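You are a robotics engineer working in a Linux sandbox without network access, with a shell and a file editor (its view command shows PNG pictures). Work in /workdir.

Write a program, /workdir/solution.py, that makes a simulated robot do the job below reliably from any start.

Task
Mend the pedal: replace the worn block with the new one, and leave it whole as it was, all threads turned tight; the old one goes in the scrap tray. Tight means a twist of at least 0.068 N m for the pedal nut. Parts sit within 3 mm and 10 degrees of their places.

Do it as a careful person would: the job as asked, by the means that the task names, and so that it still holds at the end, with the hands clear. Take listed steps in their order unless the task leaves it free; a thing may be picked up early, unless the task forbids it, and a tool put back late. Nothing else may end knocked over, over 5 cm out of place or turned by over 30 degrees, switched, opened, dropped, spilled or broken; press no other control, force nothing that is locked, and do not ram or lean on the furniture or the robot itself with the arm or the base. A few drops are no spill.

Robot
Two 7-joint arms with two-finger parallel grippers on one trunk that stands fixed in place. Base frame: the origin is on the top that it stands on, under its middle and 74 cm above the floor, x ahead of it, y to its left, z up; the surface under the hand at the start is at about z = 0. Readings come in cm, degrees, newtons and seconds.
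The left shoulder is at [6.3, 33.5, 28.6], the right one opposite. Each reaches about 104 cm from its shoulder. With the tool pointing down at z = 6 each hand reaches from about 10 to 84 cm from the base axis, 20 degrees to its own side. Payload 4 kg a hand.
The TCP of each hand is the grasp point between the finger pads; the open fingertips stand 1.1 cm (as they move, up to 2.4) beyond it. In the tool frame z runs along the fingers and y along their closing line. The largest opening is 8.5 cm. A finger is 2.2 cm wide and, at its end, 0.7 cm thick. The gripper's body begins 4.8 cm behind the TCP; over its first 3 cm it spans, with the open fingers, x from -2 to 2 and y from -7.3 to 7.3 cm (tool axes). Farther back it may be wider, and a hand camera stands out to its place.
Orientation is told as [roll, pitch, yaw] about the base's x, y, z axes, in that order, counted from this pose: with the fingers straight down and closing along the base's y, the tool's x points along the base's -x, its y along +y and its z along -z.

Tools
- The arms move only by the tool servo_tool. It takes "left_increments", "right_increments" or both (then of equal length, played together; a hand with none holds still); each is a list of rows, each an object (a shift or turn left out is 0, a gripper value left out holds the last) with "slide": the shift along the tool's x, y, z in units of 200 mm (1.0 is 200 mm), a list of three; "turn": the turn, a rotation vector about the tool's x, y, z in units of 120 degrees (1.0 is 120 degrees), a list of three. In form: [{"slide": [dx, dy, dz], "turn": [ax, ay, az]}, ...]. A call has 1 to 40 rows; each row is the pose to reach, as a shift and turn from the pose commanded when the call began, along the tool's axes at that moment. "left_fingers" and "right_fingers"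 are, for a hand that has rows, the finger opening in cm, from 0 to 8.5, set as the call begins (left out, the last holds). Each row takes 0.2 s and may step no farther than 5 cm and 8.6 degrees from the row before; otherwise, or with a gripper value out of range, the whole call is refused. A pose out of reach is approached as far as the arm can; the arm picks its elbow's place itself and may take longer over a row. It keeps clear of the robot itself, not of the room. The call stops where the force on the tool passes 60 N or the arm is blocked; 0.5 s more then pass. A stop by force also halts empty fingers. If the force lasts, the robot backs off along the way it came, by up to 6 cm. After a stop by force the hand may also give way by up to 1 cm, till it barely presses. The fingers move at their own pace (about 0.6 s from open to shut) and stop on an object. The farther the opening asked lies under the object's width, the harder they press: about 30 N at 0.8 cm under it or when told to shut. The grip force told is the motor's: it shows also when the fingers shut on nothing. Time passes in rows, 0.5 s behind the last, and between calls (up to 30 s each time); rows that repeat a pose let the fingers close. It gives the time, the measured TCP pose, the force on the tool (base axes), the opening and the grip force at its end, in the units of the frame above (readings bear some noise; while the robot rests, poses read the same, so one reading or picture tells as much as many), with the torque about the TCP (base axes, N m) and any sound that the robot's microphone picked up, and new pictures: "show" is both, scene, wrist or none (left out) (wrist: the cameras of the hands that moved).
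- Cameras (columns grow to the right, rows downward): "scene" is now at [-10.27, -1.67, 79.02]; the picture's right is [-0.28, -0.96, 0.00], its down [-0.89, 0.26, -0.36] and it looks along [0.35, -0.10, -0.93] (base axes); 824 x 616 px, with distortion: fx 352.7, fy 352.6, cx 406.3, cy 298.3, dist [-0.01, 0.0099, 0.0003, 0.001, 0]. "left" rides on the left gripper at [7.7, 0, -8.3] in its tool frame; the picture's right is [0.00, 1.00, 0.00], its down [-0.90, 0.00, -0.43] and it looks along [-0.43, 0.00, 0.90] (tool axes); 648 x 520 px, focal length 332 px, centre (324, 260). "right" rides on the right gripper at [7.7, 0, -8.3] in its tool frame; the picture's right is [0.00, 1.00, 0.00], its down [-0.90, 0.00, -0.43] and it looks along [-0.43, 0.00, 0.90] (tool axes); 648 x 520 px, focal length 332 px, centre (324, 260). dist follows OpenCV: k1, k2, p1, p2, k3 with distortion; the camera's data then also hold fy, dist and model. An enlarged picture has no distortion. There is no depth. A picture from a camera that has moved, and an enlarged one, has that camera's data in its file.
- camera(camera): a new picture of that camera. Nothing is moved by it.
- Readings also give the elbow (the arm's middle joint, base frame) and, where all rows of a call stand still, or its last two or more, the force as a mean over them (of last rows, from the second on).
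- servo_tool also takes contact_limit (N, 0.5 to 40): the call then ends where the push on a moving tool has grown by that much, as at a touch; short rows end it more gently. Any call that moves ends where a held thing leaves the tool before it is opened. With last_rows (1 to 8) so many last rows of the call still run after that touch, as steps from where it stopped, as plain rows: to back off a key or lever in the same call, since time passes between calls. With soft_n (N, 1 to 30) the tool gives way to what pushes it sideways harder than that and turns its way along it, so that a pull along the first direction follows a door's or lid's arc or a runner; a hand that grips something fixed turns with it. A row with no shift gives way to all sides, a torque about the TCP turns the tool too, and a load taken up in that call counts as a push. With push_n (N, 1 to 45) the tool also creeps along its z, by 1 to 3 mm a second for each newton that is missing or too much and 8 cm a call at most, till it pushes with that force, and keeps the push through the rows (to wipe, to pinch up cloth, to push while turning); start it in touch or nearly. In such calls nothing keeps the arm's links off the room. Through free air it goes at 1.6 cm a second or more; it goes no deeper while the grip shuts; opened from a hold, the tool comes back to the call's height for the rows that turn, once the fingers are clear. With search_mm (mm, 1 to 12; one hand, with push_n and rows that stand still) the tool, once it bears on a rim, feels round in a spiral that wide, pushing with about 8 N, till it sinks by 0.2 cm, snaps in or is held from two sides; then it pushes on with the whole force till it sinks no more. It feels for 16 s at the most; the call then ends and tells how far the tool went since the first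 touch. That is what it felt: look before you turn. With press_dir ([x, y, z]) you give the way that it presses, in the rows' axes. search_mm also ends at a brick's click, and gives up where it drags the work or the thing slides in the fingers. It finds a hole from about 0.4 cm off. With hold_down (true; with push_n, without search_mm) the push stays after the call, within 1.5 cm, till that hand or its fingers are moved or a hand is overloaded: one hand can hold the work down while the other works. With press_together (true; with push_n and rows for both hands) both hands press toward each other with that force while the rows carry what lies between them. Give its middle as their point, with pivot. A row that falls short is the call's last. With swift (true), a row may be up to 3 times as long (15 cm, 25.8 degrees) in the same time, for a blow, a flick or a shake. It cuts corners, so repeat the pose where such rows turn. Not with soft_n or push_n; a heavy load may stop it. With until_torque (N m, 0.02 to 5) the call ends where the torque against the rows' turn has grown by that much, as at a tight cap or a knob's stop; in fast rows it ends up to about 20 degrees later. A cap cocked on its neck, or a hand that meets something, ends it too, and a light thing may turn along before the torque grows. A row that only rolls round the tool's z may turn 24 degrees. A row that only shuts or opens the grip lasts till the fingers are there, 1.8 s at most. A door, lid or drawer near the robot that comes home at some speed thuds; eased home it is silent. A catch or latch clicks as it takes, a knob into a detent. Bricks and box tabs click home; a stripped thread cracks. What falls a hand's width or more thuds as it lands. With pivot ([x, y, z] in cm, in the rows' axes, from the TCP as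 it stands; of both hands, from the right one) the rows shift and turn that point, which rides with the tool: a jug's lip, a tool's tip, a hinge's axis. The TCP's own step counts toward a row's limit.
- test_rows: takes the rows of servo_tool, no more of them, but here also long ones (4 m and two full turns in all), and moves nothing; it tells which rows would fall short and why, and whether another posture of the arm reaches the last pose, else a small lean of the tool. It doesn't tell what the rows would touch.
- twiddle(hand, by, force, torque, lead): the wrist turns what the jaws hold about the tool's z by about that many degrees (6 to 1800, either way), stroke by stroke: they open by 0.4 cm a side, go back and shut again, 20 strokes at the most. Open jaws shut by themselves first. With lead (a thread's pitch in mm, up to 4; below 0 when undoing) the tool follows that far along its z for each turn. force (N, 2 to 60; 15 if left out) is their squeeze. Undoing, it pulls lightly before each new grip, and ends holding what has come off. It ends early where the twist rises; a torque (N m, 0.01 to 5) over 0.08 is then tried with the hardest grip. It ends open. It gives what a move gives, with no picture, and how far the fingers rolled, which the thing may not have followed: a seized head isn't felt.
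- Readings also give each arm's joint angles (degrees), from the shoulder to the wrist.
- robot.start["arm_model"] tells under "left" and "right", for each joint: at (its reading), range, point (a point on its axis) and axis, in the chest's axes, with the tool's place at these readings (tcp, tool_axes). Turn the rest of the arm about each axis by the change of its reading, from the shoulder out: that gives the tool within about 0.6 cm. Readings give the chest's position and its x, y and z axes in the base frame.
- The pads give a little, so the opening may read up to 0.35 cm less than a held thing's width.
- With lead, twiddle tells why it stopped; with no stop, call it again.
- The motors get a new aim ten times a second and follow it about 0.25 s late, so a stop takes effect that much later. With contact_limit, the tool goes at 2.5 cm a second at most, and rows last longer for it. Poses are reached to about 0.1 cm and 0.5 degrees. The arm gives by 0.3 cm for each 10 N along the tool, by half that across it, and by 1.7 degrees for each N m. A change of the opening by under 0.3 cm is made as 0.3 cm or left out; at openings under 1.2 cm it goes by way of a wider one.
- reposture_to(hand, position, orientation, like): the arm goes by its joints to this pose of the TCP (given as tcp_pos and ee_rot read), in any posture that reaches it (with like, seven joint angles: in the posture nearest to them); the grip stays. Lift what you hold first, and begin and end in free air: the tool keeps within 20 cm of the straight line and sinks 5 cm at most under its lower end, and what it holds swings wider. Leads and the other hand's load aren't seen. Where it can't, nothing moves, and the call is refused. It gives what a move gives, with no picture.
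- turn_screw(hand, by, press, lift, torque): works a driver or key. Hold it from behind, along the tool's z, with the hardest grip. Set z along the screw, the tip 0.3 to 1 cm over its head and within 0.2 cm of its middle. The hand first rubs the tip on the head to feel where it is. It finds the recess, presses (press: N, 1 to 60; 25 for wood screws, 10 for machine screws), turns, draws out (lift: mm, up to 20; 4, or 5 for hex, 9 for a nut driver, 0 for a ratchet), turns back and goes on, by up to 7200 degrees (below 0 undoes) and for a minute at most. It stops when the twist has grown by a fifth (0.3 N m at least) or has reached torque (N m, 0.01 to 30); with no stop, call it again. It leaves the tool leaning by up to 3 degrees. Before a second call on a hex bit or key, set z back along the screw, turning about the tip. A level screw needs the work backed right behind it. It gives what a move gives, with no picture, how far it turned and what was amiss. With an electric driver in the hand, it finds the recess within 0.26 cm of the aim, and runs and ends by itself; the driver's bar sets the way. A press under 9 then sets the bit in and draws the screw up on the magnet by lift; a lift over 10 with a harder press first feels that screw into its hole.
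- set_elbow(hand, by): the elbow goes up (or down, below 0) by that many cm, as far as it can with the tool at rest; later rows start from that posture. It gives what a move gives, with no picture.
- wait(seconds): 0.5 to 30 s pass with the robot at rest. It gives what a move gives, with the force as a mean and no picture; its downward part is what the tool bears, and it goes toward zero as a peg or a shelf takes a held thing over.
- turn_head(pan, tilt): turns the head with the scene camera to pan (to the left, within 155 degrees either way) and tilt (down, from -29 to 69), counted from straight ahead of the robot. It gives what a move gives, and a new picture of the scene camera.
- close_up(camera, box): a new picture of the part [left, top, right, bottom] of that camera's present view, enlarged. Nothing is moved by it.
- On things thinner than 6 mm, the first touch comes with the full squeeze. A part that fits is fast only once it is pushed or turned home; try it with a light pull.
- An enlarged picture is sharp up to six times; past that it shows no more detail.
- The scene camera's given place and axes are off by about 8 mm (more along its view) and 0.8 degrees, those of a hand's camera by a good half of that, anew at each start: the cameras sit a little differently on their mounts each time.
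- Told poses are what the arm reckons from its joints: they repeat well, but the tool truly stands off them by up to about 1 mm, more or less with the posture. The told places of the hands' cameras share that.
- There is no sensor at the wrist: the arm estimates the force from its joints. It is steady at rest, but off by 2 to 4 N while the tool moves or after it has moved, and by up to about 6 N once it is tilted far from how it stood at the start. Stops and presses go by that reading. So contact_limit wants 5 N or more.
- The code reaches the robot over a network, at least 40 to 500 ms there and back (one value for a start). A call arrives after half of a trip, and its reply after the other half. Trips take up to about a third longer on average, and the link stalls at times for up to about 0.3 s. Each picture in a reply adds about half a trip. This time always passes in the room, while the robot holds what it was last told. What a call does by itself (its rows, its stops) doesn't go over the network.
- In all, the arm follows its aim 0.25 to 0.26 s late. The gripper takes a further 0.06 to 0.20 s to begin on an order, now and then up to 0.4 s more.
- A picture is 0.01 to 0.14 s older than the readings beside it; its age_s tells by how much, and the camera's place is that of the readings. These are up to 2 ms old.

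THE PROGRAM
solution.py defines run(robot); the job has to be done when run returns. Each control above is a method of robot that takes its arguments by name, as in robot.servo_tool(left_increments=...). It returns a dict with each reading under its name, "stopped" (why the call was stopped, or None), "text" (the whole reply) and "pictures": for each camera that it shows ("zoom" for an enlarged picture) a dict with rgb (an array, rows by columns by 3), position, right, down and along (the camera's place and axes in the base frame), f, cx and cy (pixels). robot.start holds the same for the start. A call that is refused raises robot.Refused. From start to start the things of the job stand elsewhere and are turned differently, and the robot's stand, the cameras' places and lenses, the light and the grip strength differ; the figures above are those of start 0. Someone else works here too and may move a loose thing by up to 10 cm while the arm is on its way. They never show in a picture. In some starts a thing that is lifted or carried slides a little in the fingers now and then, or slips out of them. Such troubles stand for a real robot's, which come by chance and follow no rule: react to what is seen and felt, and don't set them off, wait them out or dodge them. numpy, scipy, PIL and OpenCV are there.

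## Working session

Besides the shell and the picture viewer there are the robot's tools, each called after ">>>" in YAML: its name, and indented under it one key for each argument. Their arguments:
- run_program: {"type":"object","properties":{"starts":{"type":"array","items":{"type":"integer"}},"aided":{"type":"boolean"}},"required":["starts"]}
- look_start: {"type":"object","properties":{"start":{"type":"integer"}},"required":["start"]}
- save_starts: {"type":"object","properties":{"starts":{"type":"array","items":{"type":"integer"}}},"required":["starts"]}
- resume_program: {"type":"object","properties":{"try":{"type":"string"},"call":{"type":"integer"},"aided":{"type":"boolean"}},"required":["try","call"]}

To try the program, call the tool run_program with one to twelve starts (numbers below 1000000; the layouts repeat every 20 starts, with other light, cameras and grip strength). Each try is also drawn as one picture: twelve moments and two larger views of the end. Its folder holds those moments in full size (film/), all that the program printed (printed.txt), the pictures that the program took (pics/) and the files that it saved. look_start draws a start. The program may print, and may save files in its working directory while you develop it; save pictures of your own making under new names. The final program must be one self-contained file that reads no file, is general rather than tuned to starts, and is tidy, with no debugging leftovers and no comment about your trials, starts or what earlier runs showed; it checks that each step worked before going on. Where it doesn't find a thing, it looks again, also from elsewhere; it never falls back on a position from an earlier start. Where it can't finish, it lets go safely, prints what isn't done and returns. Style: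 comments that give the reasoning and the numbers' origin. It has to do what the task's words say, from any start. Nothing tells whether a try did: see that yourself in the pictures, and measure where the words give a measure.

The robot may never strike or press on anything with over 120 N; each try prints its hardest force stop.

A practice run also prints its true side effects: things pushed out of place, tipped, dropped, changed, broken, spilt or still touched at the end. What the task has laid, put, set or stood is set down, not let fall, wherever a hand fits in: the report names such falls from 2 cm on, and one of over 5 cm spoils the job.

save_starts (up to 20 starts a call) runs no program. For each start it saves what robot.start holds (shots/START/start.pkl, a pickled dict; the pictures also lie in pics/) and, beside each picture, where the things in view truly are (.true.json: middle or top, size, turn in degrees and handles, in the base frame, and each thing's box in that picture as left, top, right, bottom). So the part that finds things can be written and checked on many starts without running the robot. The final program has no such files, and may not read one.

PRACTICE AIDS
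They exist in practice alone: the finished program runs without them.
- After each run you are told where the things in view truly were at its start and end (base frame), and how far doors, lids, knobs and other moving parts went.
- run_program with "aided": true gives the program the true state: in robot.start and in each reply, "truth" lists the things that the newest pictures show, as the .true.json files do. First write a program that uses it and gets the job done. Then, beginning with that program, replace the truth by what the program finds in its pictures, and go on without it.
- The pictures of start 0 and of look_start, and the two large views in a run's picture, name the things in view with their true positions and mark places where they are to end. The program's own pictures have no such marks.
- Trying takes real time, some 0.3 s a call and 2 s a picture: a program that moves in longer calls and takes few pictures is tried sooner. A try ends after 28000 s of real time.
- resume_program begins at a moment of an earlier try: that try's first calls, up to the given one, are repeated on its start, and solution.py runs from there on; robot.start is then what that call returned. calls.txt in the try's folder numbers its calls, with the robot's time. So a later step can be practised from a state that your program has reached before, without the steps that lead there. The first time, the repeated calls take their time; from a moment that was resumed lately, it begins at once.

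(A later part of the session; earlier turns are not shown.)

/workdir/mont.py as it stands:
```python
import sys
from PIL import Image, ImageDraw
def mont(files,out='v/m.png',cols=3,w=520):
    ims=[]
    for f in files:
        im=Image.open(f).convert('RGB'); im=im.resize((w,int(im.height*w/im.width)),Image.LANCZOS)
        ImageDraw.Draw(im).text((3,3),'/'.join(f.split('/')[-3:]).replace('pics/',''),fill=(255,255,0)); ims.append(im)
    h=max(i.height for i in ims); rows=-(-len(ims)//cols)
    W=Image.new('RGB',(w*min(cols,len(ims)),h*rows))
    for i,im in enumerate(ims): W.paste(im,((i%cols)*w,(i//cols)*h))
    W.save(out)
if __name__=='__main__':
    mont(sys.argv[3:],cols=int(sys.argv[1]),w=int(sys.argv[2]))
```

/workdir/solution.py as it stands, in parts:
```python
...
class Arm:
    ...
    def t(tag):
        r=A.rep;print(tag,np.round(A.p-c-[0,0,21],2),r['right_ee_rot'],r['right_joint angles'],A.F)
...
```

>>> run_program:
  starts: [4,6]
  aided: true

```text
start 4: the program ran to its end; ended at 95 s after 86 calls; force stops 0; side effects: none; picture: runs/018_start4/film.png
truly, at the start (base frame, cm): rubber block middle [23.5, 11.3, 9.4], turned -90.0 degrees; new block middle [22.9, 30.8, 4.7], turned 140.0 degrees; end plate middle [23.5, 8.0, 13.3], turned -90.0 degrees; pedal nut middle [23.5, 11.3, 14.0], turned -90.0 degrees; pedal nut middle [23.5, 4.7, 14.0], turned -90.0 degrees; pedal cap middle [23.5, 8.0, 14.2], turned -90.0 degrees; worn block middle [23.5, 4.7, 9.4], turned -90.0 degrees; ped scrap top [23.0, -8.5, 1.3], turned -90.0 degrees; pedal leaflet middle [45.6, 16.1, 13.3], turned -92.0 degrees; scrap tray middle [23.0, -8.5, 2.3], turned -90.0 degrees; pedal body middle [23.5, 8.0, 7.5], turned -90.0 degrees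; pedal board middle [23.0, 8.0, 0.8], turned -90.0 degrees
truly, at the end (base frame, cm): rubber block middle [23.5, 11.3, 9.4], turned -90.0 degrees; new block middle [22.9, 30.8, 4.7], turned 140.0 degrees; end plate middle [23.5, 8.0, 13.3], turned -90.0 degrees; pedal nut middle [23.5, 11.3, 14.0], turned -90.0 degrees; pedal nut middle [23.5, 4.7, 14.0], turned -90.0 degrees; pedal cap middle [23.5, 8.0, 14.2], turned -90.0 degrees; worn block middle [23.5, 4.7, 9.4], turned -90.0 degrees; ped scrap top [23.0, -8.5, 1.3], turned -90.0 degrees; pedal body middle [23.5, 8.0, 7.5], turned -90.0 degrees; pedal board middle [23.0, 8.0, 0.8], turned -90.0 degrees; scrap tray middle [23.0, -8.5, 2.3], turned -90.0 degrees; pedal leaflet middle [45.6, 16.1, 13.3], turned -92.0 degrees
24.5] [-0.3  0.1 -0.7]
rot -0.1 [ 0.03 -0.03 -0.06] [-0.1, 0.2, -90.1] [67.4, 23.8, 1.3, 95.1, -0.8, 61.0, 24.1] [-0.3 -0.1 -0.8]
rot -0.1 [ 0.02 -0.03 -0.04] [-0.1, 0.2, -90.1] [67.4, 23.8, 1.3, 95.1, -0.8, 61.0, 24.0] [-0.3  0.  -0.8]
rot -0.1 [ 0.02 -0.03 -0.05] [-0.1, 0.2, -90.1] [67.4, 23.8, 1.3, 95.1, -0.8, 61.0, 24.0] [ 0.   0.  -0.8]
rot -0.1 [ 0.02 -0.03 -0.05] [-0.1, 0.2, -90.1] [67.4, 23.8, 1.3, 95.1, -0.8, 61.0, 24.0] [-0.3 -0.1 -1.1]
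up [0.   0.04 3.04] [-0.1, 0.2, -90.1] [67.3, 22.0, 1.0, 91.7, -0.6, 66.2, 23.8] [-0.2 -1.  -0.7]
down [-0.02  0.01  0.01] [-0.2, 0.1, -90.1] [68.6, 23.8, 2.8, 95.0, -1.5, 61.2, 24.6] [ 0.4 -0.4  0.5]
up [0.03 0.04 2.97] [-0.1, 0.2, -90.1] [68.4, 22.0, 2.6, 91.8, -1.3, 66.1, 24.4] [ 0.8 -0.7 -1.2]
down [ 0.02  0.   -0.04] [-0.2, 0.1, -90.1] [68.1, 23.8, 2.2, 95.0, -1.2, 61.2, 24.5] [-1.4 -0.1  0. ]
up [ 0.02 -0.02  3.02] [-0.1, 0.2, -90.1] [68.0, 21.8, 2.0, 91.9, -1.0, 66.1, 24.2] [-2.   0.3 -2.2]
down [ 0.05 -0.02 -0.06] [-0.2, 0.1, -90.1] [67.7, 23.8, 1.7, 95.0, -1.0, 61.2, 24.2] [-1.6 -0.3 -0.4]
up [0.03 0.   3.03] [-0.1, 0.2, -90.1] [67.5, 21.9, 1.4, 91.8, -0.8, 66.1, 24.0] [-1.4 -0.5 -0.9]
down [ 0.01  0.02 -0.01] [-0.2, 0.1, -90.1] [67.3, 23.9, 1.1, 94.9, -0.7, 61.2, 23.9] [-1.2  0.3  0.5]
up [-0.03  0.    3.  ] [-0.1, 0.2, -90.1] [68.6, 21.9, 2.8, 91.9, -1.4, 66.1, 24.5] [ 0.7 -0.8 -2.4]
slow down [ 0.06  0.02 -0.02] [-0.2, 0.1, -90.1] [68.2, 23.8, 2.5, 94.9, -1.4, 61.2, 24.6] [-1.   0.6  1.8]
up [0.02 0.01 3.  ] [-0.1, 0.2, -90.1] [68.1, 21.9, 2.2, 91.8, -1.1, 66.1, 24.3] [-0.7 -0.9 -2.5]
slow down [ 0.03 -0.05 -0.07] [-0.2, 0.1, -90.1] [67.8, 23.8, 1.9, 95.1, -1.1, 61.1, 24.3] [-0.4 -0.9  0.1]
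up [ 0.01 -0.01  2.98] [-0.1, 0.2, -90.1] [67.7, 21.9, 1.6, 91.9, -0.9, 66.0, 24.1] [-0.4 -1.1 -0.8]
slow down [ 0.01 -0.03 -0.01] [-0.1, 0.1, -90.1] [67.5, 23.8, 1.3, 95.0, -0.8, 61.1, 24.0] [-1.6 -1.2  0.6]
roll [0.07 0.06 0.  ] [0.0, -0.1, 89.8] [109.7, 38.2, 71.4, 96.5, -37.8, 73.4, -120.6] [ 0.3 -1.2 -0.3]
roll [0.01 0.01 0.  ] [0.1, 0.1, -89.6] [34.0, 33.1, -51.5, 93.7, 27.8, 66.7, -1.8] [-0.2 -0.6  0.1]
roll [-0.01  0.04 -0.02] [-0.1, 0.0, 89.7] [106.9, 34.5, 63.8, 96.4, -32.7, 70.1, -125.8] [-0.4 -0.4 -1.2]
roll [0.05 0.01 0.  ] [0.0, 0.2, -90.0] [32.0, 34.7, -55.5, 93.7, 30.5, 67.7, -4.5] [-1.3 -0.4 -0.5]
roll [0.02 0.   0.02] [0.1, -0.1, 89.8] [106.7, 34.4, 63.8, 96.3, -32.8, 70.3, -125.5] [ 0.3 -0.7 -0.7]
roll [0.05 0.02 0.01] [0.2, 0.2, -90.1] [32.3, 34.6, -55.1, 93.7, 30.4, 67.7, -4.5] [ 0.  -0.2 -1.1]

start 6: the program ran to its end; ended at 103 s after 86 calls; force stops 0; side effects: none; picture: runs/018_start6/film.png
truly, at the start (base frame, cm): rubber block middle [18.5, 1.3, 9.4], turned -90.0 degrees; new block middle [23.3, 18.4, 4.7], turned -88.0 degrees; end plate middle [18.5, -2.0, 13.3], turned -90.0 degrees; pedal nut middle [18.5, 1.3, 14.0], turned -90.0 degrees; pedal nut middle [18.5, -5.3, 14.0], turned -90.0 degrees; pedal cap middle [18.5, -2.0, 14.2], turned -90.0 degrees; worn block middle [18.5, -5.3, 9.4], turned -90.0 degrees; ped scrap top [18.0, -18.5, 1.3], turned -90.0 degrees; pedal leaflet middle [39.9, 5.6, 13.3], turned -91.0 degrees; scrap tray middle [18.0, -18.5, 2.3], turned -90.0 degrees; pedal body middle [18.5, -2.0, 7.5], turned -90.0 degrees
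truly, at the end (base frame, cm): rubber block middle [18.5, 1.3, 9.4], turned -90.0 degrees; new block middle [23.3, 18.4, 4.7], turned -88.0 degrees; end plate middle [18.5, -2.0, 13.3], turned -90.0 degrees; pedal nut middle [18.5, 1.3, 14.0], turned -90.0 degrees; pedal nut middle [18.5, -5.3, 14.0], turned -90.0 degrees; pedal cap middle [18.5, -2.0, 14.2], turned -90.0 degrees; worn block middle [18.5, -5.3, 9.4], turned -90.0 degrees; ped scrap top [18.0, -18.5, 1.3], turned -90.0 degrees; pedal body middle [18.5, -2.0, 7.5], turned -90.0 degrees; pedal board middle [18.0, -2.0, 0.8], turned -90.0 degrees; scrap tray middle [18.0, -18.5, 2.3], turned -90.0 degrees; pedal leaflet middle [39.9, 5.6, 13.3], turned -91.0 degrees
5.4, 60.7] [-0.3  0.2  0.6]
rot -0.1 [-0.05  0.07 -0.06] [-0.2, 0.1, -90.1] [128.8, 27.9, 85.6, 116.2, -31.2, 65.1, 60.3] [-0.4 -0.2  1.2]
rot -0.1 [-0.06  0.07 -0.07] [-0.2, 0.1, -90.1] [128.8, 27.9, 85.5, 116.2, -31.2, 65.1, 60.3] [-0.6  0.   1.2]
rot -0.1 [-0.06  0.07 -0.06] [-0.2, 0.1, -90.1] [128.8, 27.9, 85.5, 116.2, -31.2, 65.1, 60.3] [-0.4 -0.1  1.3]
up [-0.07 -0.01  2.9 ] [-0.2, 0.2, -90.1] [132.5, 25.4, 89.2, 112.9, -27.5, 69.2, 57.0] [-0.5  1.9  1.2]
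down [-0.07  0.03 -0.1 ] [-0.2, 0.0, -90.1] [128.7, 27.8, 85.2, 116.2, -31.0, 65.0, 60.1] [-0.9  1.8  0.3]
up [-0.09 -0.01  2.94] [-0.1, 0.2, -90.1] [132.7, 25.7, 89.8, 112.9, -27.9, 69.5, 57.5] [-0.1  2.   0.4]
down [-0.08  0.01 -0.05] [-0.2, 0.0, -90.1] [128.7, 27.5, 85.1, 116.2, -30.7, 64.9, 59.8] [-0.9  1.4  0.2]
up [-0.06  0.01  2.87] [-0.2, 0.2, -90.1] [132.5, 25.7, 89.6, 112.8, -27.8, 69.4, 57.4] [-0.7  1.5  0.7]
down [-0.07  0.05 -0.08] [-0.2, 0.0, -90.1] [128.6, 27.5, 84.9, 116.2, -30.7, 64.8, 59.7] [-1.1  0.   0.3]
up [-0.08 -0.03  2.87] [-0.2, 0.2, -90.1] [132.6, 25.6, 89.6, 112.9, -27.7, 69.3, 57.3] [-0.1  2.1 -0.7]
down [-0.08 -0.02 -0.09] [-0.2, 0.0, -90.1] [128.7, 27.3, 84.9, 116.3, -30.6, 64.7, 59.7] [-1.2  1.8  0.1]
up [-0.08 -0.03  2.86] [-0.2, 0.2, -90.1] [132.6, 25.4, 89.4, 113.0, -27.6, 69.2, 57.1] [-0.7  2.1 -1.4]
slow down [-0.09  0.03 -0.09] [-0.2, 0.1, -90.1] [128.7, 27.2, 84.7, 116.3, -30.5, 64.5, 59.4] [-0.5  1.9 -0.4]
up [-0.1   0.    2.91] [-0.2, 0.2, -90.1] [132.6, 25.3, 89.2, 112.9, -27.4, 69.1, 56.8] [ 0.2  0.2 -0.3]
slow down [-0.1  -0.02 -0.1 ] [-0.2, 0.0, -90.2] [128.9, 27.6, 85.3, 116.3, -30.9, 64.9, 60.0] [-1.6  0.4  0.3]
up [-0.06 -0.03  2.99] [-0.2, 0.2, -90.1] [132.6, 25.0, 89.1, 112.8, -27.2, 69.1, 56.6] [-1.1  1.7  0.1]
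slow down [-0.08  0.03 -0.07] [-0.2, 0.1, -90.1] [128.8, 27.4, 85.0, 116.2, -30.7, 64.8, 59.7] [-0.8  2.   0.4]
roll [-0.09  0.01 -0.12] [0.0, -0.1, 89.9] [128.8, 43.5, 101.1, 116.4, -43.7, 78.2, -102.9] [-1.4  1.6 -0.7]
roll [-0.06  0.03 -0.05] [-0.1, -0.1, -90.0] [83.9, 10.6, 18.9, 114.9, -4.2, 55.3, 27.1] [-0.7  0.9  0. ]
roll [-0.05 -0.02 -0.09] [0.1, -0.2, 89.9] [129.3, 40.1, 98.4, 116.5, -41.5, 75.1, -105.8] [-0.9  1.5  0.9]
roll [-0.05  0.04 -0.08] [-0.2, 0.1, -89.8] [76.1, 10.4, 9.8, 114.8, -2.4, 55.0, 25.1] [-1.5  1.2  0.5]
roll [-0.09 -0.05 -0.07] [0.1, -0.1, 89.7] [129.7, 37.6, 96.1, 116.4, -39.5, 73.0, -108.7] [-2.1  1.4 -0.9]
roll [-0.04 -0.02 -0.12] [-0.1, -0.1, -89.7] [69.0, 10.6, 1.3, 114.5, -0.4, 55.0, 22.8] [-1.1  0.1 -0.1]
```

```bash
cd /workdir && cat runs/018_start4/printed.txt; tail -22 runs/018_start6/printed.txt
```

```text
arr [ 0.07  0.   -0.01] [-0.1, 0.1, -90.3] [67.5, 23.8, 1.5, 95.0, -0.9, 61.2, 24.0] [ 0.  -0.3  1.4]
wait [ 0.04 -0.01 -0.05] [-0.1, 0.2, -90.1] [67.5, 23.8, 1.4, 95.1, -0.9, 61.1, 24.1] [-0.39 -0.01  0.87]
wait [ 0.05 -0.01 -0.05] [-0.1, 0.2, -90.1] [67.5, 23.8, 1.4, 95.1, -0.9, 61.1, 24.1] [-0.38 -0.01  0.89]
wait [ 0.05 -0.01 -0.05] [-0.1, 0.2, -90.1] [67.5, 23.8, 1.4, 95.1, -0.9, 61.1, 24.1] [-0.36  0.02  0.87]
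wait [ 0.05 -0.01 -0.05] [-0.1, 0.2, -90.1] [67.5, 23.8, 1.4, 95.1, -0.9, 61.1, 24.1] [-0.39 -0.01  0.91]
step 0 0.02 [ 0.04 -0.01 -0.05] [-0.1, 0.2, -90.1] [67.5, 23.8, 1.4, 95.1, -0.9, 61.1, 24.1] [-0.2  0.   0.9]
step 0 0.02 [ 0.05 -0.01 -0.05] [-0.1, 0.2, -90.1] [67.5, 23.8, 1.4, 95.1, -0.9, 61.1, 24.1] [-0.3  0.   0.9]
step 0 0.02 [ 0.04 -0.01 -0.05] [-0.1, 0.2, -90.1] [67.5, 23.8, 1.4, 95.1, -0.9, 61.1, 24.1] [-0.5  0.2  0.9]
step 0 0.02 [ 0.14  0.02 -0.04] [-0.1, 0.2, -90.1] [67.4, 23.9, 1.4, 94.9, -0.9, 61.1, 24.2] [-0.1  0.5 -0.2]
step 0 0.02 [ 0.13  0.02 -0.04] [-0.1, 0.2, -90.1] [67.4, 23.9, 1.4, 94.9, -0.9, 61.1, 24.2] [ 0.   0.7 -0.3]
step 0 0.02 [ 0.13  0.02 -0.04] [-0.1, 0.2, -90.1] [67.4, 23.9, 1.4, 94.9, -0.9, 61.1, 24.2] [-0.1  0.4 -0.1]
step 0 0.02 [ 0.13  0.02 -0.04] [-0.1, 0.2, -90.1] [67.4, 23.9, 1.4, 94.9, -0.9, 61.1, 24.2] [-0.1  0.5 -0.3]
step 0 0.02 [ 0.13  0.02 -0.04] [-0.1, 0.2, -90.1] [67.4, 23.9, 1.4, 94.9, -0.9, 61.1, 24.2] [ 0.1  0.7 -0.1]
step 0 -0.02 [ 0.13  0.02 -0.04] [-0.1, 0.2, -90.1] [67.4, 23.9, 1.4, 94.9, -0.9, 61.1, 24.2] [ 0.   0.7 -0.4]
step 0 -0.02 [ 0.13  0.02 -0.04] [-0.1, 0.2, -90.1] [67.4, 23.9, 1.4, 94.9, -0.9, 61.1, 24.2] [ 0.   0.5 -0.2]
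step 0 -0.02 [ 0.13  0.02 -0.04] [-0.1, 0.2, -90.1] [67.4, 23.9, 1.4, 94.9, -0.9, 61.1, 24.2] [0.  0.6 0. ]
step 0 -0.02 [ 0.13  0.02 -0.04] [-0.1, 0.2, -90.1] [67.4, 23.9, 1.4, 94.9, -0.9, 61.1, 24.2] [ 0.2  0.6 -0.3]
step 0 -0.02 [ 0.13  0.02 -0.04] [-0.1, 0.2, -90.1] [67.4, 23.9, 1.4, 94.9, -0.9, 61.1, 24.2] [ 0.1  0.8 -0.2]
step 0 -0.02 [ 0.13  0.02 -0.04] [-0.1, 0.2, -90.1] [67.4, 23.9, 1.4, 94.9, -0.9, 61.1, 24.2] [ 0.   0.3 -0.4]
step 0 -0.02 [ 0.03 -0.06 -0.05] [-0.1, 0.2, -90.1] [67.5, 23.8, 1.4, 95.1, -0.9, 61.1, 24.1] [-0.1 -0.2 -0.4]
step 0 -0.02 [ 0.04 -0.06 -0.05] [-0.1, 0.2, -90.1] [67.5, 23.8, 1.4, 95.1, -0.9, 61.1, 24.1] [ 0.1 -0.1 -0.3]
step 1 0.02 [ 0.04 -0.06 -0.05] [-0.1, 0.2, -90.1] [67.5, 23.8, 1.4, 95.1, -0.9, 61.1, 24.1] [ 0.  -0.2 -0.3]
step 1 0.02 [ 0.04 -0.06 -0.05] [-0.1, 0.2, -90.1] [67.5, 23.8, 1.4, 95.1, -0.9, 61.1, 24.1] [-0.1  0.  -0.2]
step 1 0.02 [-0.02  0.08 -0.06] [-0.1, 0.2, -90.1] [67.6, 23.9, 1.4, 94.9, -0.8, 61.1, 24.0] [ 0.6  0.6 -1.3]
step 1 0.02 [-0.01  0.07 -0.07] [-0.1, 0.2, -90.1] [67.6, 23.9, 1.4, 94.9, -0.9, 61.1, 24.0] [ 0.9  0.8 -1.3]
step 1 0.02 [-0.01  0.08 -0.06] [-0.1, 0.2, -90.1] [67.6, 23.9, 1.4, 94.9, -0.9, 61.1, 24.0] [ 0.6  0.6 -1.2]
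step 1 0.02 [-0.01  0.08 -0.06] [-0.1, 0.2, -90.1] [67.6, 23.9, 1.4, 94.9, -0.9, 61.1, 24.0] [ 0.5  0.7 -1.3]
step 1 0.02 [-0.01  0.07 -0.06] [-0.1, 0.2, -90.1] [67.6, 23.9, 1.4, 94.9, -0.9, 61.1, 24.0] [ 0.7  0.6 -1.3]
step 1 0.02 [-0.04  0.18 -0.05] [-0.1, 0.2, -90.1] [67.6, 24.0, 1.3, 94.8, -0.8, 61.2, 23.9] [ 1.3 -0.1 -1.1]
step 1 -0.02 [-0.03  0.17 -0.06] [-0.1, 0.2, -90.1] [67.6, 24.0, 1.3, 94.8, -0.8, 61.2, 23.9] [ 1.  -0.1 -1.1]
step 1 -0.02 [-0.03  0.17 -0.05] [-0.1, 0.2, -90.1] [67.6, 24.0, 1.3, 94.8, -0.8, 61.2, 23.9] [ 1.  -0.1 -1.1]
step 1 -0.02 [ 0.03  0.08 -0.04] [-0.1, 0.2, -90.1] [67.5, 23.9, 1.3, 94.9, -0.8, 61.1, 24.0] [-0.6 -0.5 -1.4]
step 1 -0.02 [ 0.02  0.09 -0.03] [-0.1, 0.2, -90.1] [67.5, 23.9, 1.3, 94.9, -0.8, 61.1, 24.0] [-0.7 -0.9 -1.6]
step 1 -0.02 [ 0.02  0.08 -0.04] [-0.1, 0.2, -90.1] [67.5, 23.9, 1.3, 94.9, -0.8, 61.1, 24.0] [-0.4 -0.8 -1.5]
step 1 -0.02 [ 0.02  0.08 -0.04] [-0.1, 0.2, -90.1] [67.5, 23.9, 1.3, 94.9, -0.8, 61.1, 24.0] [-0.5 -0.7 -1.6]
step 1 -0.02 [ 0.02  0.09 -0.04] [-0.1, 0.2, -90.1] [67.5, 23.9, 1.3, 94.9, -0.8, 61.1, 24.0] [-0.6 -0.5 -1.4]
step 1 -0.02 [ 0.05 -0.02 -0.07] [-0.1, 0.2, -90.1] [67.4, 23.8, 1.3, 95.1, -0.8, 61.0, 24.1] [-1.   0.3 -1. ]
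step 2 0.02 [ 0.05 -0.02 -0.06] [-0.1, 0.2, -90.1] [67.5, 23.8, 1.3, 95.1, -0.8, 61.0, 24.1] [-1.   0.1 -1. ]
step 2 0.02 [ 0.06 -0.03  0.05] [-0.1, 0.2, -90.1] [67.4, 23.7, 1.3, 95.0, -0.8, 61.2, 24.1] [-0.2  1.2 -1.1]
step 2 0.02 [ 0.06 -0.03  0.05] [-0.1, 0.2, -90.1] [67.4, 23.7, 1.3, 95.0, -0.8, 61.2, 24.1] [-0.2  1.1 -1.3]
step 2 0.02 [ 0.06 -0.03  0.05] [-0.1, 0.2, -90.1] [67.4, 23.7, 1.3, 95.0, -0.8, 61.2, 24.1] [-0.3  1.2 -1.2]
step 2 0.02 [ 0.06 -0.03  0.05] [-0.1, 0.2, -90.1] [67.4, 23.7, 1.3, 95.0, -0.8, 61.2, 24.1] [ 0.   1.1 -1.3]
step 2 0.02 [ 0.06 -0.03  0.05] [-0.1, 0.2, -90.1] [67.4, 23.7, 1.3, 95.0, -0.8, 61.2, 24.1] [ 0.1  0.9 -1. ]
step 2 0.02 [ 0.05 -0.01  0.14] [-0.1, 0.2, -90.1] [67.4, 23.7, 1.3, 94.9, -0.8, 61.4, 24.1] [ 0.5  0.2 -2.6]
step 2 0.02 [ 0.05 -0.01  0.13] [-0.1, 0.2, -90.1] [67.4, 23.7, 1.3, 94.9, -0.8, 61.4, 24.1] [ 0.2  0.3 -2.6]
step 2 -0.02 [ 0.05 -0.01  0.13] [-0.1, 0.2, -90.1] [67.4, 23.7, 1.3, 94.9, -0.8, 61.4, 24.1] [ 0.4  0.3 -2.3]
step 2 -0.02 [ 0.05 -0.01  0.13] [-0.1, 0.2, -90.1] [67.4, 23.7, 1.3, 94.9, -0.8, 61.4, 24.1] [ 0.4  0.1 -2.6]
step 2 -0.02 [ 0.05 -0.02  0.13] [-0.1, 0.2, -90.1] [67.4, 23.7, 1.3, 94.9, -0.8, 61.4, 24.1] [ 0.2  0.1 -2.5]
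step 2 -0.02 [ 0.05 -0.03  0.03] [-0.1, 0.2, -90.1] [67.4, 23.7, 1.3, 95.0, -0.8, 61.2, 24.1] [ 0.2  0.1 -1.1]
step 2 -0.02 [ 0.05 -0.03  0.04] [-0.1, 0.2, -90.1] [67.4, 23.7, 1.3, 95.0, -0.8, 61.2, 24.1] [ 0.2  0.  -1.4]
step 2 -0.02 [ 0.05 -0.03  0.04] [-0.1, 0.2, -90.1] [67.4, 23.7, 1.3, 95.0, -0.8, 61.2, 24.1] [ 0.3  0.  -1.1]
step 2 -0.02 [ 0.05 -0.03  0.04] [-0.1, 0.2, -90.1] [67.4, 23.7, 1.3, 95.0, -0.8, 61.2, 24.1] [ 0.1  0.  -1. ]
step 2 -0.02 [ 0.05 -0.03  0.04] [-0.1, 0.2, -90.1] [67.4, 23.7, 1.3, 95.0, -0.8, 61.2, 24.1] [ 0.2  0.2 -1.3]
rot 0.1 [ 0.05 -0.03  0.04] [-0.1, 0.2, -90.1] [67.4, 23.7, 1.3, 95.0, -0.8, 61.2, 24.1] [ 0.4 -0.1 -1. ]
rot 0.1 [ 0.05 -0.04  0.04] [-0.1, 0.2, -90.1] [67.4, 23.7, 1.3, 95.0, -0.8, 61.2, 24.1] [ 0.  -0.1 -0.9]
rot 0.1 [ 0.05 -0.03  0.04] [-0.1, 0.2, -90.1] [67.4, 23.7, 1.3, 95.0, -0.8, 61.2, 24.1] [ 0.3  0.2 -1.2]
rot 0.1 [ 0.05 -0.03  0.04] [-0.1, 0.2, -90.1] [67.4, 23.7, 1.3, 95.0, -0.8, 61.2, 24.1] [ 0.2  0.  -1. ]
rot 0.1 [ 0.02 -0.03 -0.02] [-0.6, 0.0, -90.1] [67.1, 24.0, 1.2, 94.7, -1.2, 61.6, 24.5] [ 0.  -0.2 -0.9]
rot -0.1 [ 0.02 -0.03 -0.05] [-0.6, 0.0, -90.1] [67.1, 24.0, 1.2, 94.7, -1.2, 61.5, 24.5] [-0.3  0.1 -0.7]
rot -0.1 [ 0.03 -0.03 -0.06] [-0.1, 0.2, -90.1] [67.4, 23.8, 1.3, 95.1, -0.8, 61.0, 24.1] [-0.3 -0.1 -0.8]
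rot -0.1 [ 0.02 -0.03 -0.04] [-0.1, 0.2, -90.1] [67.4, 23.8, 1.3, 95.1, -0.8, 61.0, 24.0] [-0.3  0.  -0.8]
rot -0.1 [ 0.02 -0.03 -0.05] [-0.1, 0.2, -90.1] [67.4, 23.8, 1.3, 95.1, -0.8, 61.0, 24.0] [ 0.   0.  -0.8]
rot -0.1 [ 0.02 -0.03 -0.05] [-0.1, 0.2, -90.1] [67.4, 23.8, 1.3, 95.1, -0.8, 61.0, 24.0] [-0.3 -0.1 -1.1]
up [0.   0.04 3.04] [-0.1, 0.2, -90.1] [67.3, 22.0, 1.0, 91.7, -0.6, 66.2, 23.8] [-0.2 -1.  -0.7]
down [-0.02  0.01  0.01] [-0.2, 0.1, -90.1] [68.6, 23.8, 2.8, 95.0, -1.5, 61.2, 24.6] [ 0.4 -0.4  0.5]
up [0.03 0.04 2.97] [-0.1, 0.2, -90.1] [68.4, 22.0, 2.6, 91.8, -1.3, 66.1, 24.4] [ 0.8 -0.7 -1.2]
down [ 0.02  0.   -0.04] [-0.2, 0.1, -90.1] [68.1, 23.8, 2.2, 95.0, -1.2, 61.2, 24.5] [-1.4 -0.1  0. ]
up [ 0.02 -0.02  3.02] [-0.1, 0.2, -90.1] [68.0, 21.8, 2.0, 91.9, -1.0, 66.1, 24.2] [-2.   0.3 -2.2]
down [ 0.05 -0.02 -0.06] [-0.2, 0.1, -90.1] [67.7, 23.8, 1.7, 95.0, -1.0, 61.2, 24.2] [-1.6 -0.3 -0.4]
up [0.03 0.   3.03] [-0.1, 0.2, -90.1] [67.5, 21.9, 1.4, 91.8, -0.8, 66.1, 24.0] [-1.4 -0.5 -0.9]
down [ 0.01  0.02 -0.01] [-0.2, 0.1, -90.1] [67.3, 23.9, 1.1, 94.9, -0.7, 61.2, 23.9] [-1.2  0.3  0.5]
up [-0.03  0.    3.  ] [-0.1, 0.2, -90.1] [68.6, 21.9, 2.8, 91.9, -1.4, 66.1, 24.5] [ 0.7 -0.8 -2.4]
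slow down [ 0.06  0.02 -0.02] [-0.2, 0.1, -90.1] [68.2, 23.8, 2.5, 94.9, -1.4, 61.2, 24.6] [-1.   0.6  1.8]
up [0.02 0.01 3.  ] [-0.1, 0.2, -90.1] [68.1, 21.9, 2.2, 91.8, -1.1, 66.1, 24.3] [-0.7 -0.9 -2.5]
slow down [ 0.03 -0.05 -0.07] [-0.2, 0.1, -90.1] [67.8, 23.8, 1.9, 95.1, -1.1, 61.1, 24.3] [-0.4 -0.9  0.1]
up [ 0.01 -0.01  2.98] [-0.1, 0.2, -90.1] [67.7, 21.9, 1.6, 91.9, -0.9, 66.0, 24.1] [-0.4 -1.1 -0.8]
slow down [ 0.01 -0.03 -0.01] [-0.1, 0.1, -90.1] [67.5, 23.8, 1.3, 95.0, -0.8, 61.1, 24.0] [-1.6 -1.2  0.6]
roll [0.07 0.06 0.  ] [0.0, -0.1, 89.8] [109.7, 38.2, 71.4, 96.5, -37.8, 73.4, -120.6] [ 0.3 -1.2 -0.3]
roll [0.01 0.01 0.  ] [0.1, 0.1, -89.6] [34.0, 33.1, -51.5, 93.7, 27.8, 66.7, -1.8] [-0.2 -0.6  0.1]
roll [-0.01  0.04 -0.02] [-0.1, 0.0, 89.7] [106.9, 34.5, 63.8, 96.4, -32.7, 70.1, -125.8] [-0.4 -0.4 -1.2]
roll [0.05 0.01 0.  ] [0.0, 0.2, -90.0] [32.0, 34.7, -55.5, 93.7, 30.5, 67.7, -4.5] [-1.3 -0.4 -0.5]
roll [0.02 0.   0.02] [0.1, -0.1, 89.8] [106.7, 34.4, 63.8, 96.3, -32.8, 70.3, -125.5] [ 0.3 -0.7 -0.7]
roll [0.05 0.02 0.01] [0.2, 0.2, -90.1] [32.3, 34.6, -55.1, 93.7, 30.4, 67.7, -4.5] [ 0.  -0.2 -1.1]
rot -0.1 [-0.06  0.07 -0.07] [-0.2, 0.1, -90.1] [128.8, 27.9, 85.5, 116.2, -31.2, 65.1, 60.3] [-0.6  0.   1.2]
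rot -0.1 [-0.06  0.07 -0.06] [-0.2, 0.1, -90.1] [128.8, 27.9, 85.5, 116.2, -31.2, 65.1, 60.3] [-0.4 -0.1  1.3]
up [-0.07 -0.01  2.9 ] [-0.2, 0.2, -90.1] [132.5, 25.4, 89.2, 112.9, -27.5, 69.2, 57.0] [-0.5  1.9  1.2]
down [-0.07  0.03 -0.1 ] [-0.2, 0.0, -90.1] [128.7, 27.8, 85.2, 116.2, -31.0, 65.0, 60.1] [-0.9  1.8  0.3]
up [-0.09 -0.01  2.94] [-0.1, 0.2, -90.1] [132.7, 25.7, 89.8, 112.9, -27.9, 69.5, 57.5] [-0.1  2.   0.4]
down [-0.08  0.01 -0.05] [-0.2, 0.0, -90.1] [128.7, 27.5, 85.1, 116.2, -30.7, 64.9, 59.8] [-0.9  1.4  0.2]
up [-0.06  0.01  2.87] [-0.2, 0.2, -90.1] [132.5, 25.7, 89.6, 112.8, -27.8, 69.4, 57.4] [-0.7  1.5  0.7]
down [-0.07  0.05 -0.08] [-0.2, 0.0, -90.1] [128.6, 27.5, 84.9, 116.2, -30.7, 64.8, 59.7] [-1.1  0.   0.3]
up [-0.08 -0.03  2.87] [-0.2, 0.2, -90.1] [132.6, 25.6, 89.6, 112.9, -27.7, 69.3, 57.3] [-0.1  2.1 -0.7]
down [-0.08 -0.02 -0.09] [-0.2, 0.0, -90.1] [128.7, 27.3, 84.9, 116.3, -30.6, 64.7, 59.7] [-1.2  1.8  0.1]
up [-0.08 -0.03  2.86] [-0.2, 0.2, -90.1] [132.6, 25.4, 89.4, 113.0, -27.6, 69.2, 57.1] [-0.7  2.1 -1.4]
slow down [-0.09  0.03 -0.09] [-0.2, 0.1, -90.1] [128.7, 27.2, 84.7, 116.3, -30.5, 64.5, 59.4] [-0.5  1.9 -0.4]
up [-0.1   0.    2.91] [-0.2, 0.2, -90.1] [132.6, 25.3, 89.2, 112.9, -27.4, 69.1, 56.8] [ 0.2  0.2 -0.3]
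slow down [-0.1  -0.02 -0.1 ] [-0.2, 0.0, -90.2] [128.9, 27.6, 85.3, 116.3, -30.9, 64.9, 60.0] [-1.6  0.4  0.3]
up [-0.06 -0.03  2.99] [-0.2, 0.2, -90.1] [132.6, 25.0, 89.1, 112.8, -27.2, 69.1, 56.6] [-1.1  1.7  0.1]
slow down [-0.08  0.03 -0.07] [-0.2, 0.1, -90.1] [128.8, 27.4, 85.0, 116.2, -30.7, 64.8, 59.7] [-0.8  2.   0.4]
roll [-0.09  0.01 -0.12] [0.0, -0.1, 89.9] [128.8, 43.5, 101.1, 116.4, -43.7, 78.2, -102.9] [-1.4  1.6 -0.7]
roll [-0.06  0.03 -0.05] [-0.1, -0.1, -90.0] [83.9, 10.6, 18.9, 114.9, -4.2, 55.3, 27.1] [-0.7  0.9  0. ]
roll [-0.05 -0.02 -0.09] [0.1, -0.2, 89.9] [129.3, 40.1, 98.4, 116.5, -41.5, 75.1, -105.8] [-0.9  1.5  0.9]
roll [-0.05  0.04 -0.08] [-0.2, 0.1, -89.8] [76.1, 10.4, 9.8, 114.8, -2.4, 55.0, 25.1] [-1.5  1.2  0.5]
roll [-0.09 -0.05 -0.07] [0.1, -0.1, 89.7] [129.7, 37.6, 96.1, 116.4, -39.5, 73.0, -108.7] [-2.1  1.4 -0.9]
roll [-0.04 -0.02 -0.12] [-0.1, -0.1, -89.7] [69.0, 10.6, 1.3, 114.5, -0.4, 55.0, 22.8] [-1.1  0.1 -0.1]
```

```bash
cd /workdir && cat > col.py <<'E'
import pickle,json,numpy as np,cv2
def proj(pic,P):
    R=np.stack([pic['right'],pic['down'],pic['along']],1);q=(np.atleast_2d(P)-pic['position'])@R
    return q[:,:2]/q[:,2:]*pic['f']+[pic['cx'],pic['cy']]
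def at(pic,P,r=2):
    u,v=proj(pic,P)[0].round().astype(int);im=pic['rgb']
    if not(r<=u<im.shape[1]-r and r<=v<im.shape[0]-r):return None
    return np.median(im[v-r:v+r+1,u-r:u+r+1].reshape(-1,3),0)
for s in(2,4,6,7):
    L=pickle.load(open(f'runs/017_start{s}/log.pkl','rb'))
    T={t['name']:t for t in L[0]['truth']};c=np.array(T['pedal body']['centre'])*[1,1,0]
    print('start',s)
    for e in L[:5]:
        out=[]
        for n,P in(('wood',[-6.5,-6,.9]),('wood',[7,6,.9]),('base',[-3.2,3.8,3.9]),('base',[3.2,-3.8,3.9]),('cap',[0,0,14.9]),('plate',[.8,2.1,13.5]),('tray',[0,-15,1.3]),('table',[-13,-10,0])):
            x=at(e['pic'],c+P)
            if x is not None: out.append('%s %s %.2f %.2f'%(n,x.astype(int),np.log((x[0]+8)/(x[1]+8)),np.log((x[1]+8)/(x[2]+8))))
        print('  ',' | '.join(out))
E
python3 col.py; python3 - <<'E'
from PIL import Image
import glob
fs=['runs/005_start0/pics/040_zoom.png','runs/005_start0/pics/052_zoom.png','runs/006_start0/pics/059_zoom.png','runs/007_start0/pics/068_zoom.png','runs/007_start0/pics/080_zoom.png','runs/007_start0/pics/089_zoom.png','runs/011_start0/pics/242_zoom.png','runs/011_start0/pics/250_zoom.png','runs/011_start0/pics/253_zoom.png']
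import mont
mont.mont(fs,cols=3,w=600)
E
```

```text
start 2
   wood [159 126  87] 0.22 0.34 | wood [176 138  91] 0.23 0.39 | base [ 78  94 108] -0.17 -0.13 | base [254 253 254] 0.00 -0.00 | cap [252 130 118] 0.63 0.09 | plate [255 255 249] 0.00 0.02 | tray [103 155  97] -0.38 0.44 | table [117  94  73] 0.20 0.23
   wood [223 218 213] 0.02 0.02 | base [45 56 66] -0.19 -0.15 | base [234 223 215] 0.05 0.04 | cap [176  84  77] 0.69 0.08 | plate [243 236 232] 0.03 0.02
   wood [155 121  85] 0.23 0.33 | base [77 87 97] -0.11 -0.10 | base [70 84 99] -0.17 -0.15 | cap [198  64  55] 1.05 0.13 | plate [188 178 170] 0.05 0.04 | tray [ 84 133  80] -0.43 0.47 | table [111  89  70] 0.20 0.22
   wood [140  90  33] 0.41 0.87 | base [255 255 255] 0.00 0.00 | base [50 65 81] -0.23 -0.20 | cap [205 101  85] 0.67 0.16 | plate [255 255 255] 0.00 0.00
   wood [138 104  68] 0.27 0.39 | base [156 140 127] 0.10 0.09 | base [53 66 80] -0.19 -0.17 | cap [168  48  40] 1.15 0.15 | plate [140 132 122] 0.06 0.07
start 4
   wood [118  90  61] 0.25 0.35 | wood [117  89  57] 0.25 0.40 | base [64 74 82] -0.13 -0.09 | base [126 127 129] -0.01 -0.01 | cap [151  54  48] 0.94 0.10 | plate [137  54  49] 0.85 0.08 | tray [57 93 55] -0.44 0.47 | table [55 47 39] 0.14 0.16
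   wood [160 165 171] -0.03 -0.03 | base [60 72 81] -0.16 -0.11 | base [158 157 162] 0.01 -0.03 | cap [164  86  83] 0.60 0.03 | plate [155  46  40] 1.10 0.12
   wood [154 118  81] 0.25 0.35 | base [127  97  64] 0.25 0.38 | base [113  55  47] 0.65 0.14 | cap [179  51  42] 1.15 0.17 | plate [162 150 142] 0.07 0.05 | tray [ 74 124  73] -0.48 0.49 | table [62 53 43] 0.14 0.18
   wood [222 198 173] 0.11 0.13 | base [250 250 248] 0.00 0.01 | base [28 41 54] -0.31 -0.24 | cap [184  84  67] 0.74 0.20 | plate [248 236 213] 0.05 0.10
   wood [136 101  62] 0.28 0.44 | base [96 29 23] 1.03 0.18 | base [54 46 31] 0.14 0.33 | cap [153  45  39] 1.11 0.12 | plate [130 101  69] 0.24 0.35
start 6
   wood [146 124  99] 0.15 0.21 | wood [160 136 106] 0.15 0.23 | base [ 78  97 125] -0.20 -0.24 | base [232 238 243] -0.02 -0.02 | cap [222 122 132] 0.57 -0.07 | plate [233 240 245] -0.03 -0.02 | tray [ 88 142 102] -0.45 0.31 | table [107  94  85] 0.12 0.09
   wood [211 223 245] -0.05 -0.09 | base [41 55 72] -0.25 -0.24 | base [218 225 244] -0.03 -0.08 | cap [154  78  85] 0.63 -0.08 | plate [233 243 255] -0.04 -0.05
   wood [133 114  90] 0.14 0.22 | base [ 71  85 105] -0.16 -0.19 | base [ 54  78 112] -0.33 -0.33 | cap [163  53  53] 1.03 0.00 | plate [151 154 168] -0.02 -0.08 | tray [ 68 122  82] -0.54 0.37 | table [94 82 73] 0.13 0.11
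   wood [109  72  28] 0.38 0.80 | base [253 253 254] 0.00 -0.00 | base [34 51 76] -0.34 -0.35 | cap [161  69  64] 0.79 0.07 | plate [255 254 255] 0.00 -0.00
   wood [126 103  77] 0.19 0.27 | base [65 78 97] -0.16 -0.20 | base [ 47  69 103] -0.34 -0.37 | cap [154  46  44] 1.10 0.04 | plate [138 140 143] -0.01 -0.02
start 7
   wood [149 116  83] 0.24 0.31 | wood [119  89  57] 0.27 0.40 | base [73 84 95] -0.13 -0.11 | base [176 182 197] -0.03 -0.08 | cap [195  71  66] 0.94 0.07 | plate [164 167 179] -0.02 -0.07 | tray [ 77 118  74] -0.39 0.43 | table [104  83  66] 0.21 0.21
   wood [146  99  30] 0.36 1.04 | base [58 71 85] -0.18 -0.16 | base [192 207 227] -0.07 -0.09 | cap [151  54  54] 0.94 0.00 | plate [169 183 207] -0.08 -0.12
   wood [139 107  76] 0.25 0.31 | base [74 85 97] -0.13 -0.12 | base [31 46 63] -0.33 -0.27 | cap [152  53  52] 0.96 0.02 | plate [138 138 143] 0.00 -0.03 | tray [44 43 42] 0.02 0.02 | table [99 79 63] 0.21 0.20
   wood [94 72 26] 0.24 0.86 | base [249 244 240] 0.02 0.02 | base [18 30 41] -0.38 -0.25 | cap [156  76  61] 0.67 0.20 | plate [248 244 240] 0.02 0.02
   wood [108  80  52] 0.28 0.38 | base [66 74 80] -0.10 -0.07 | base [26 40 55] -0.34 -0.27 | cap [137  50  42] 0.92 0.15 | plate [125 119 111] 0.05 0.07
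```

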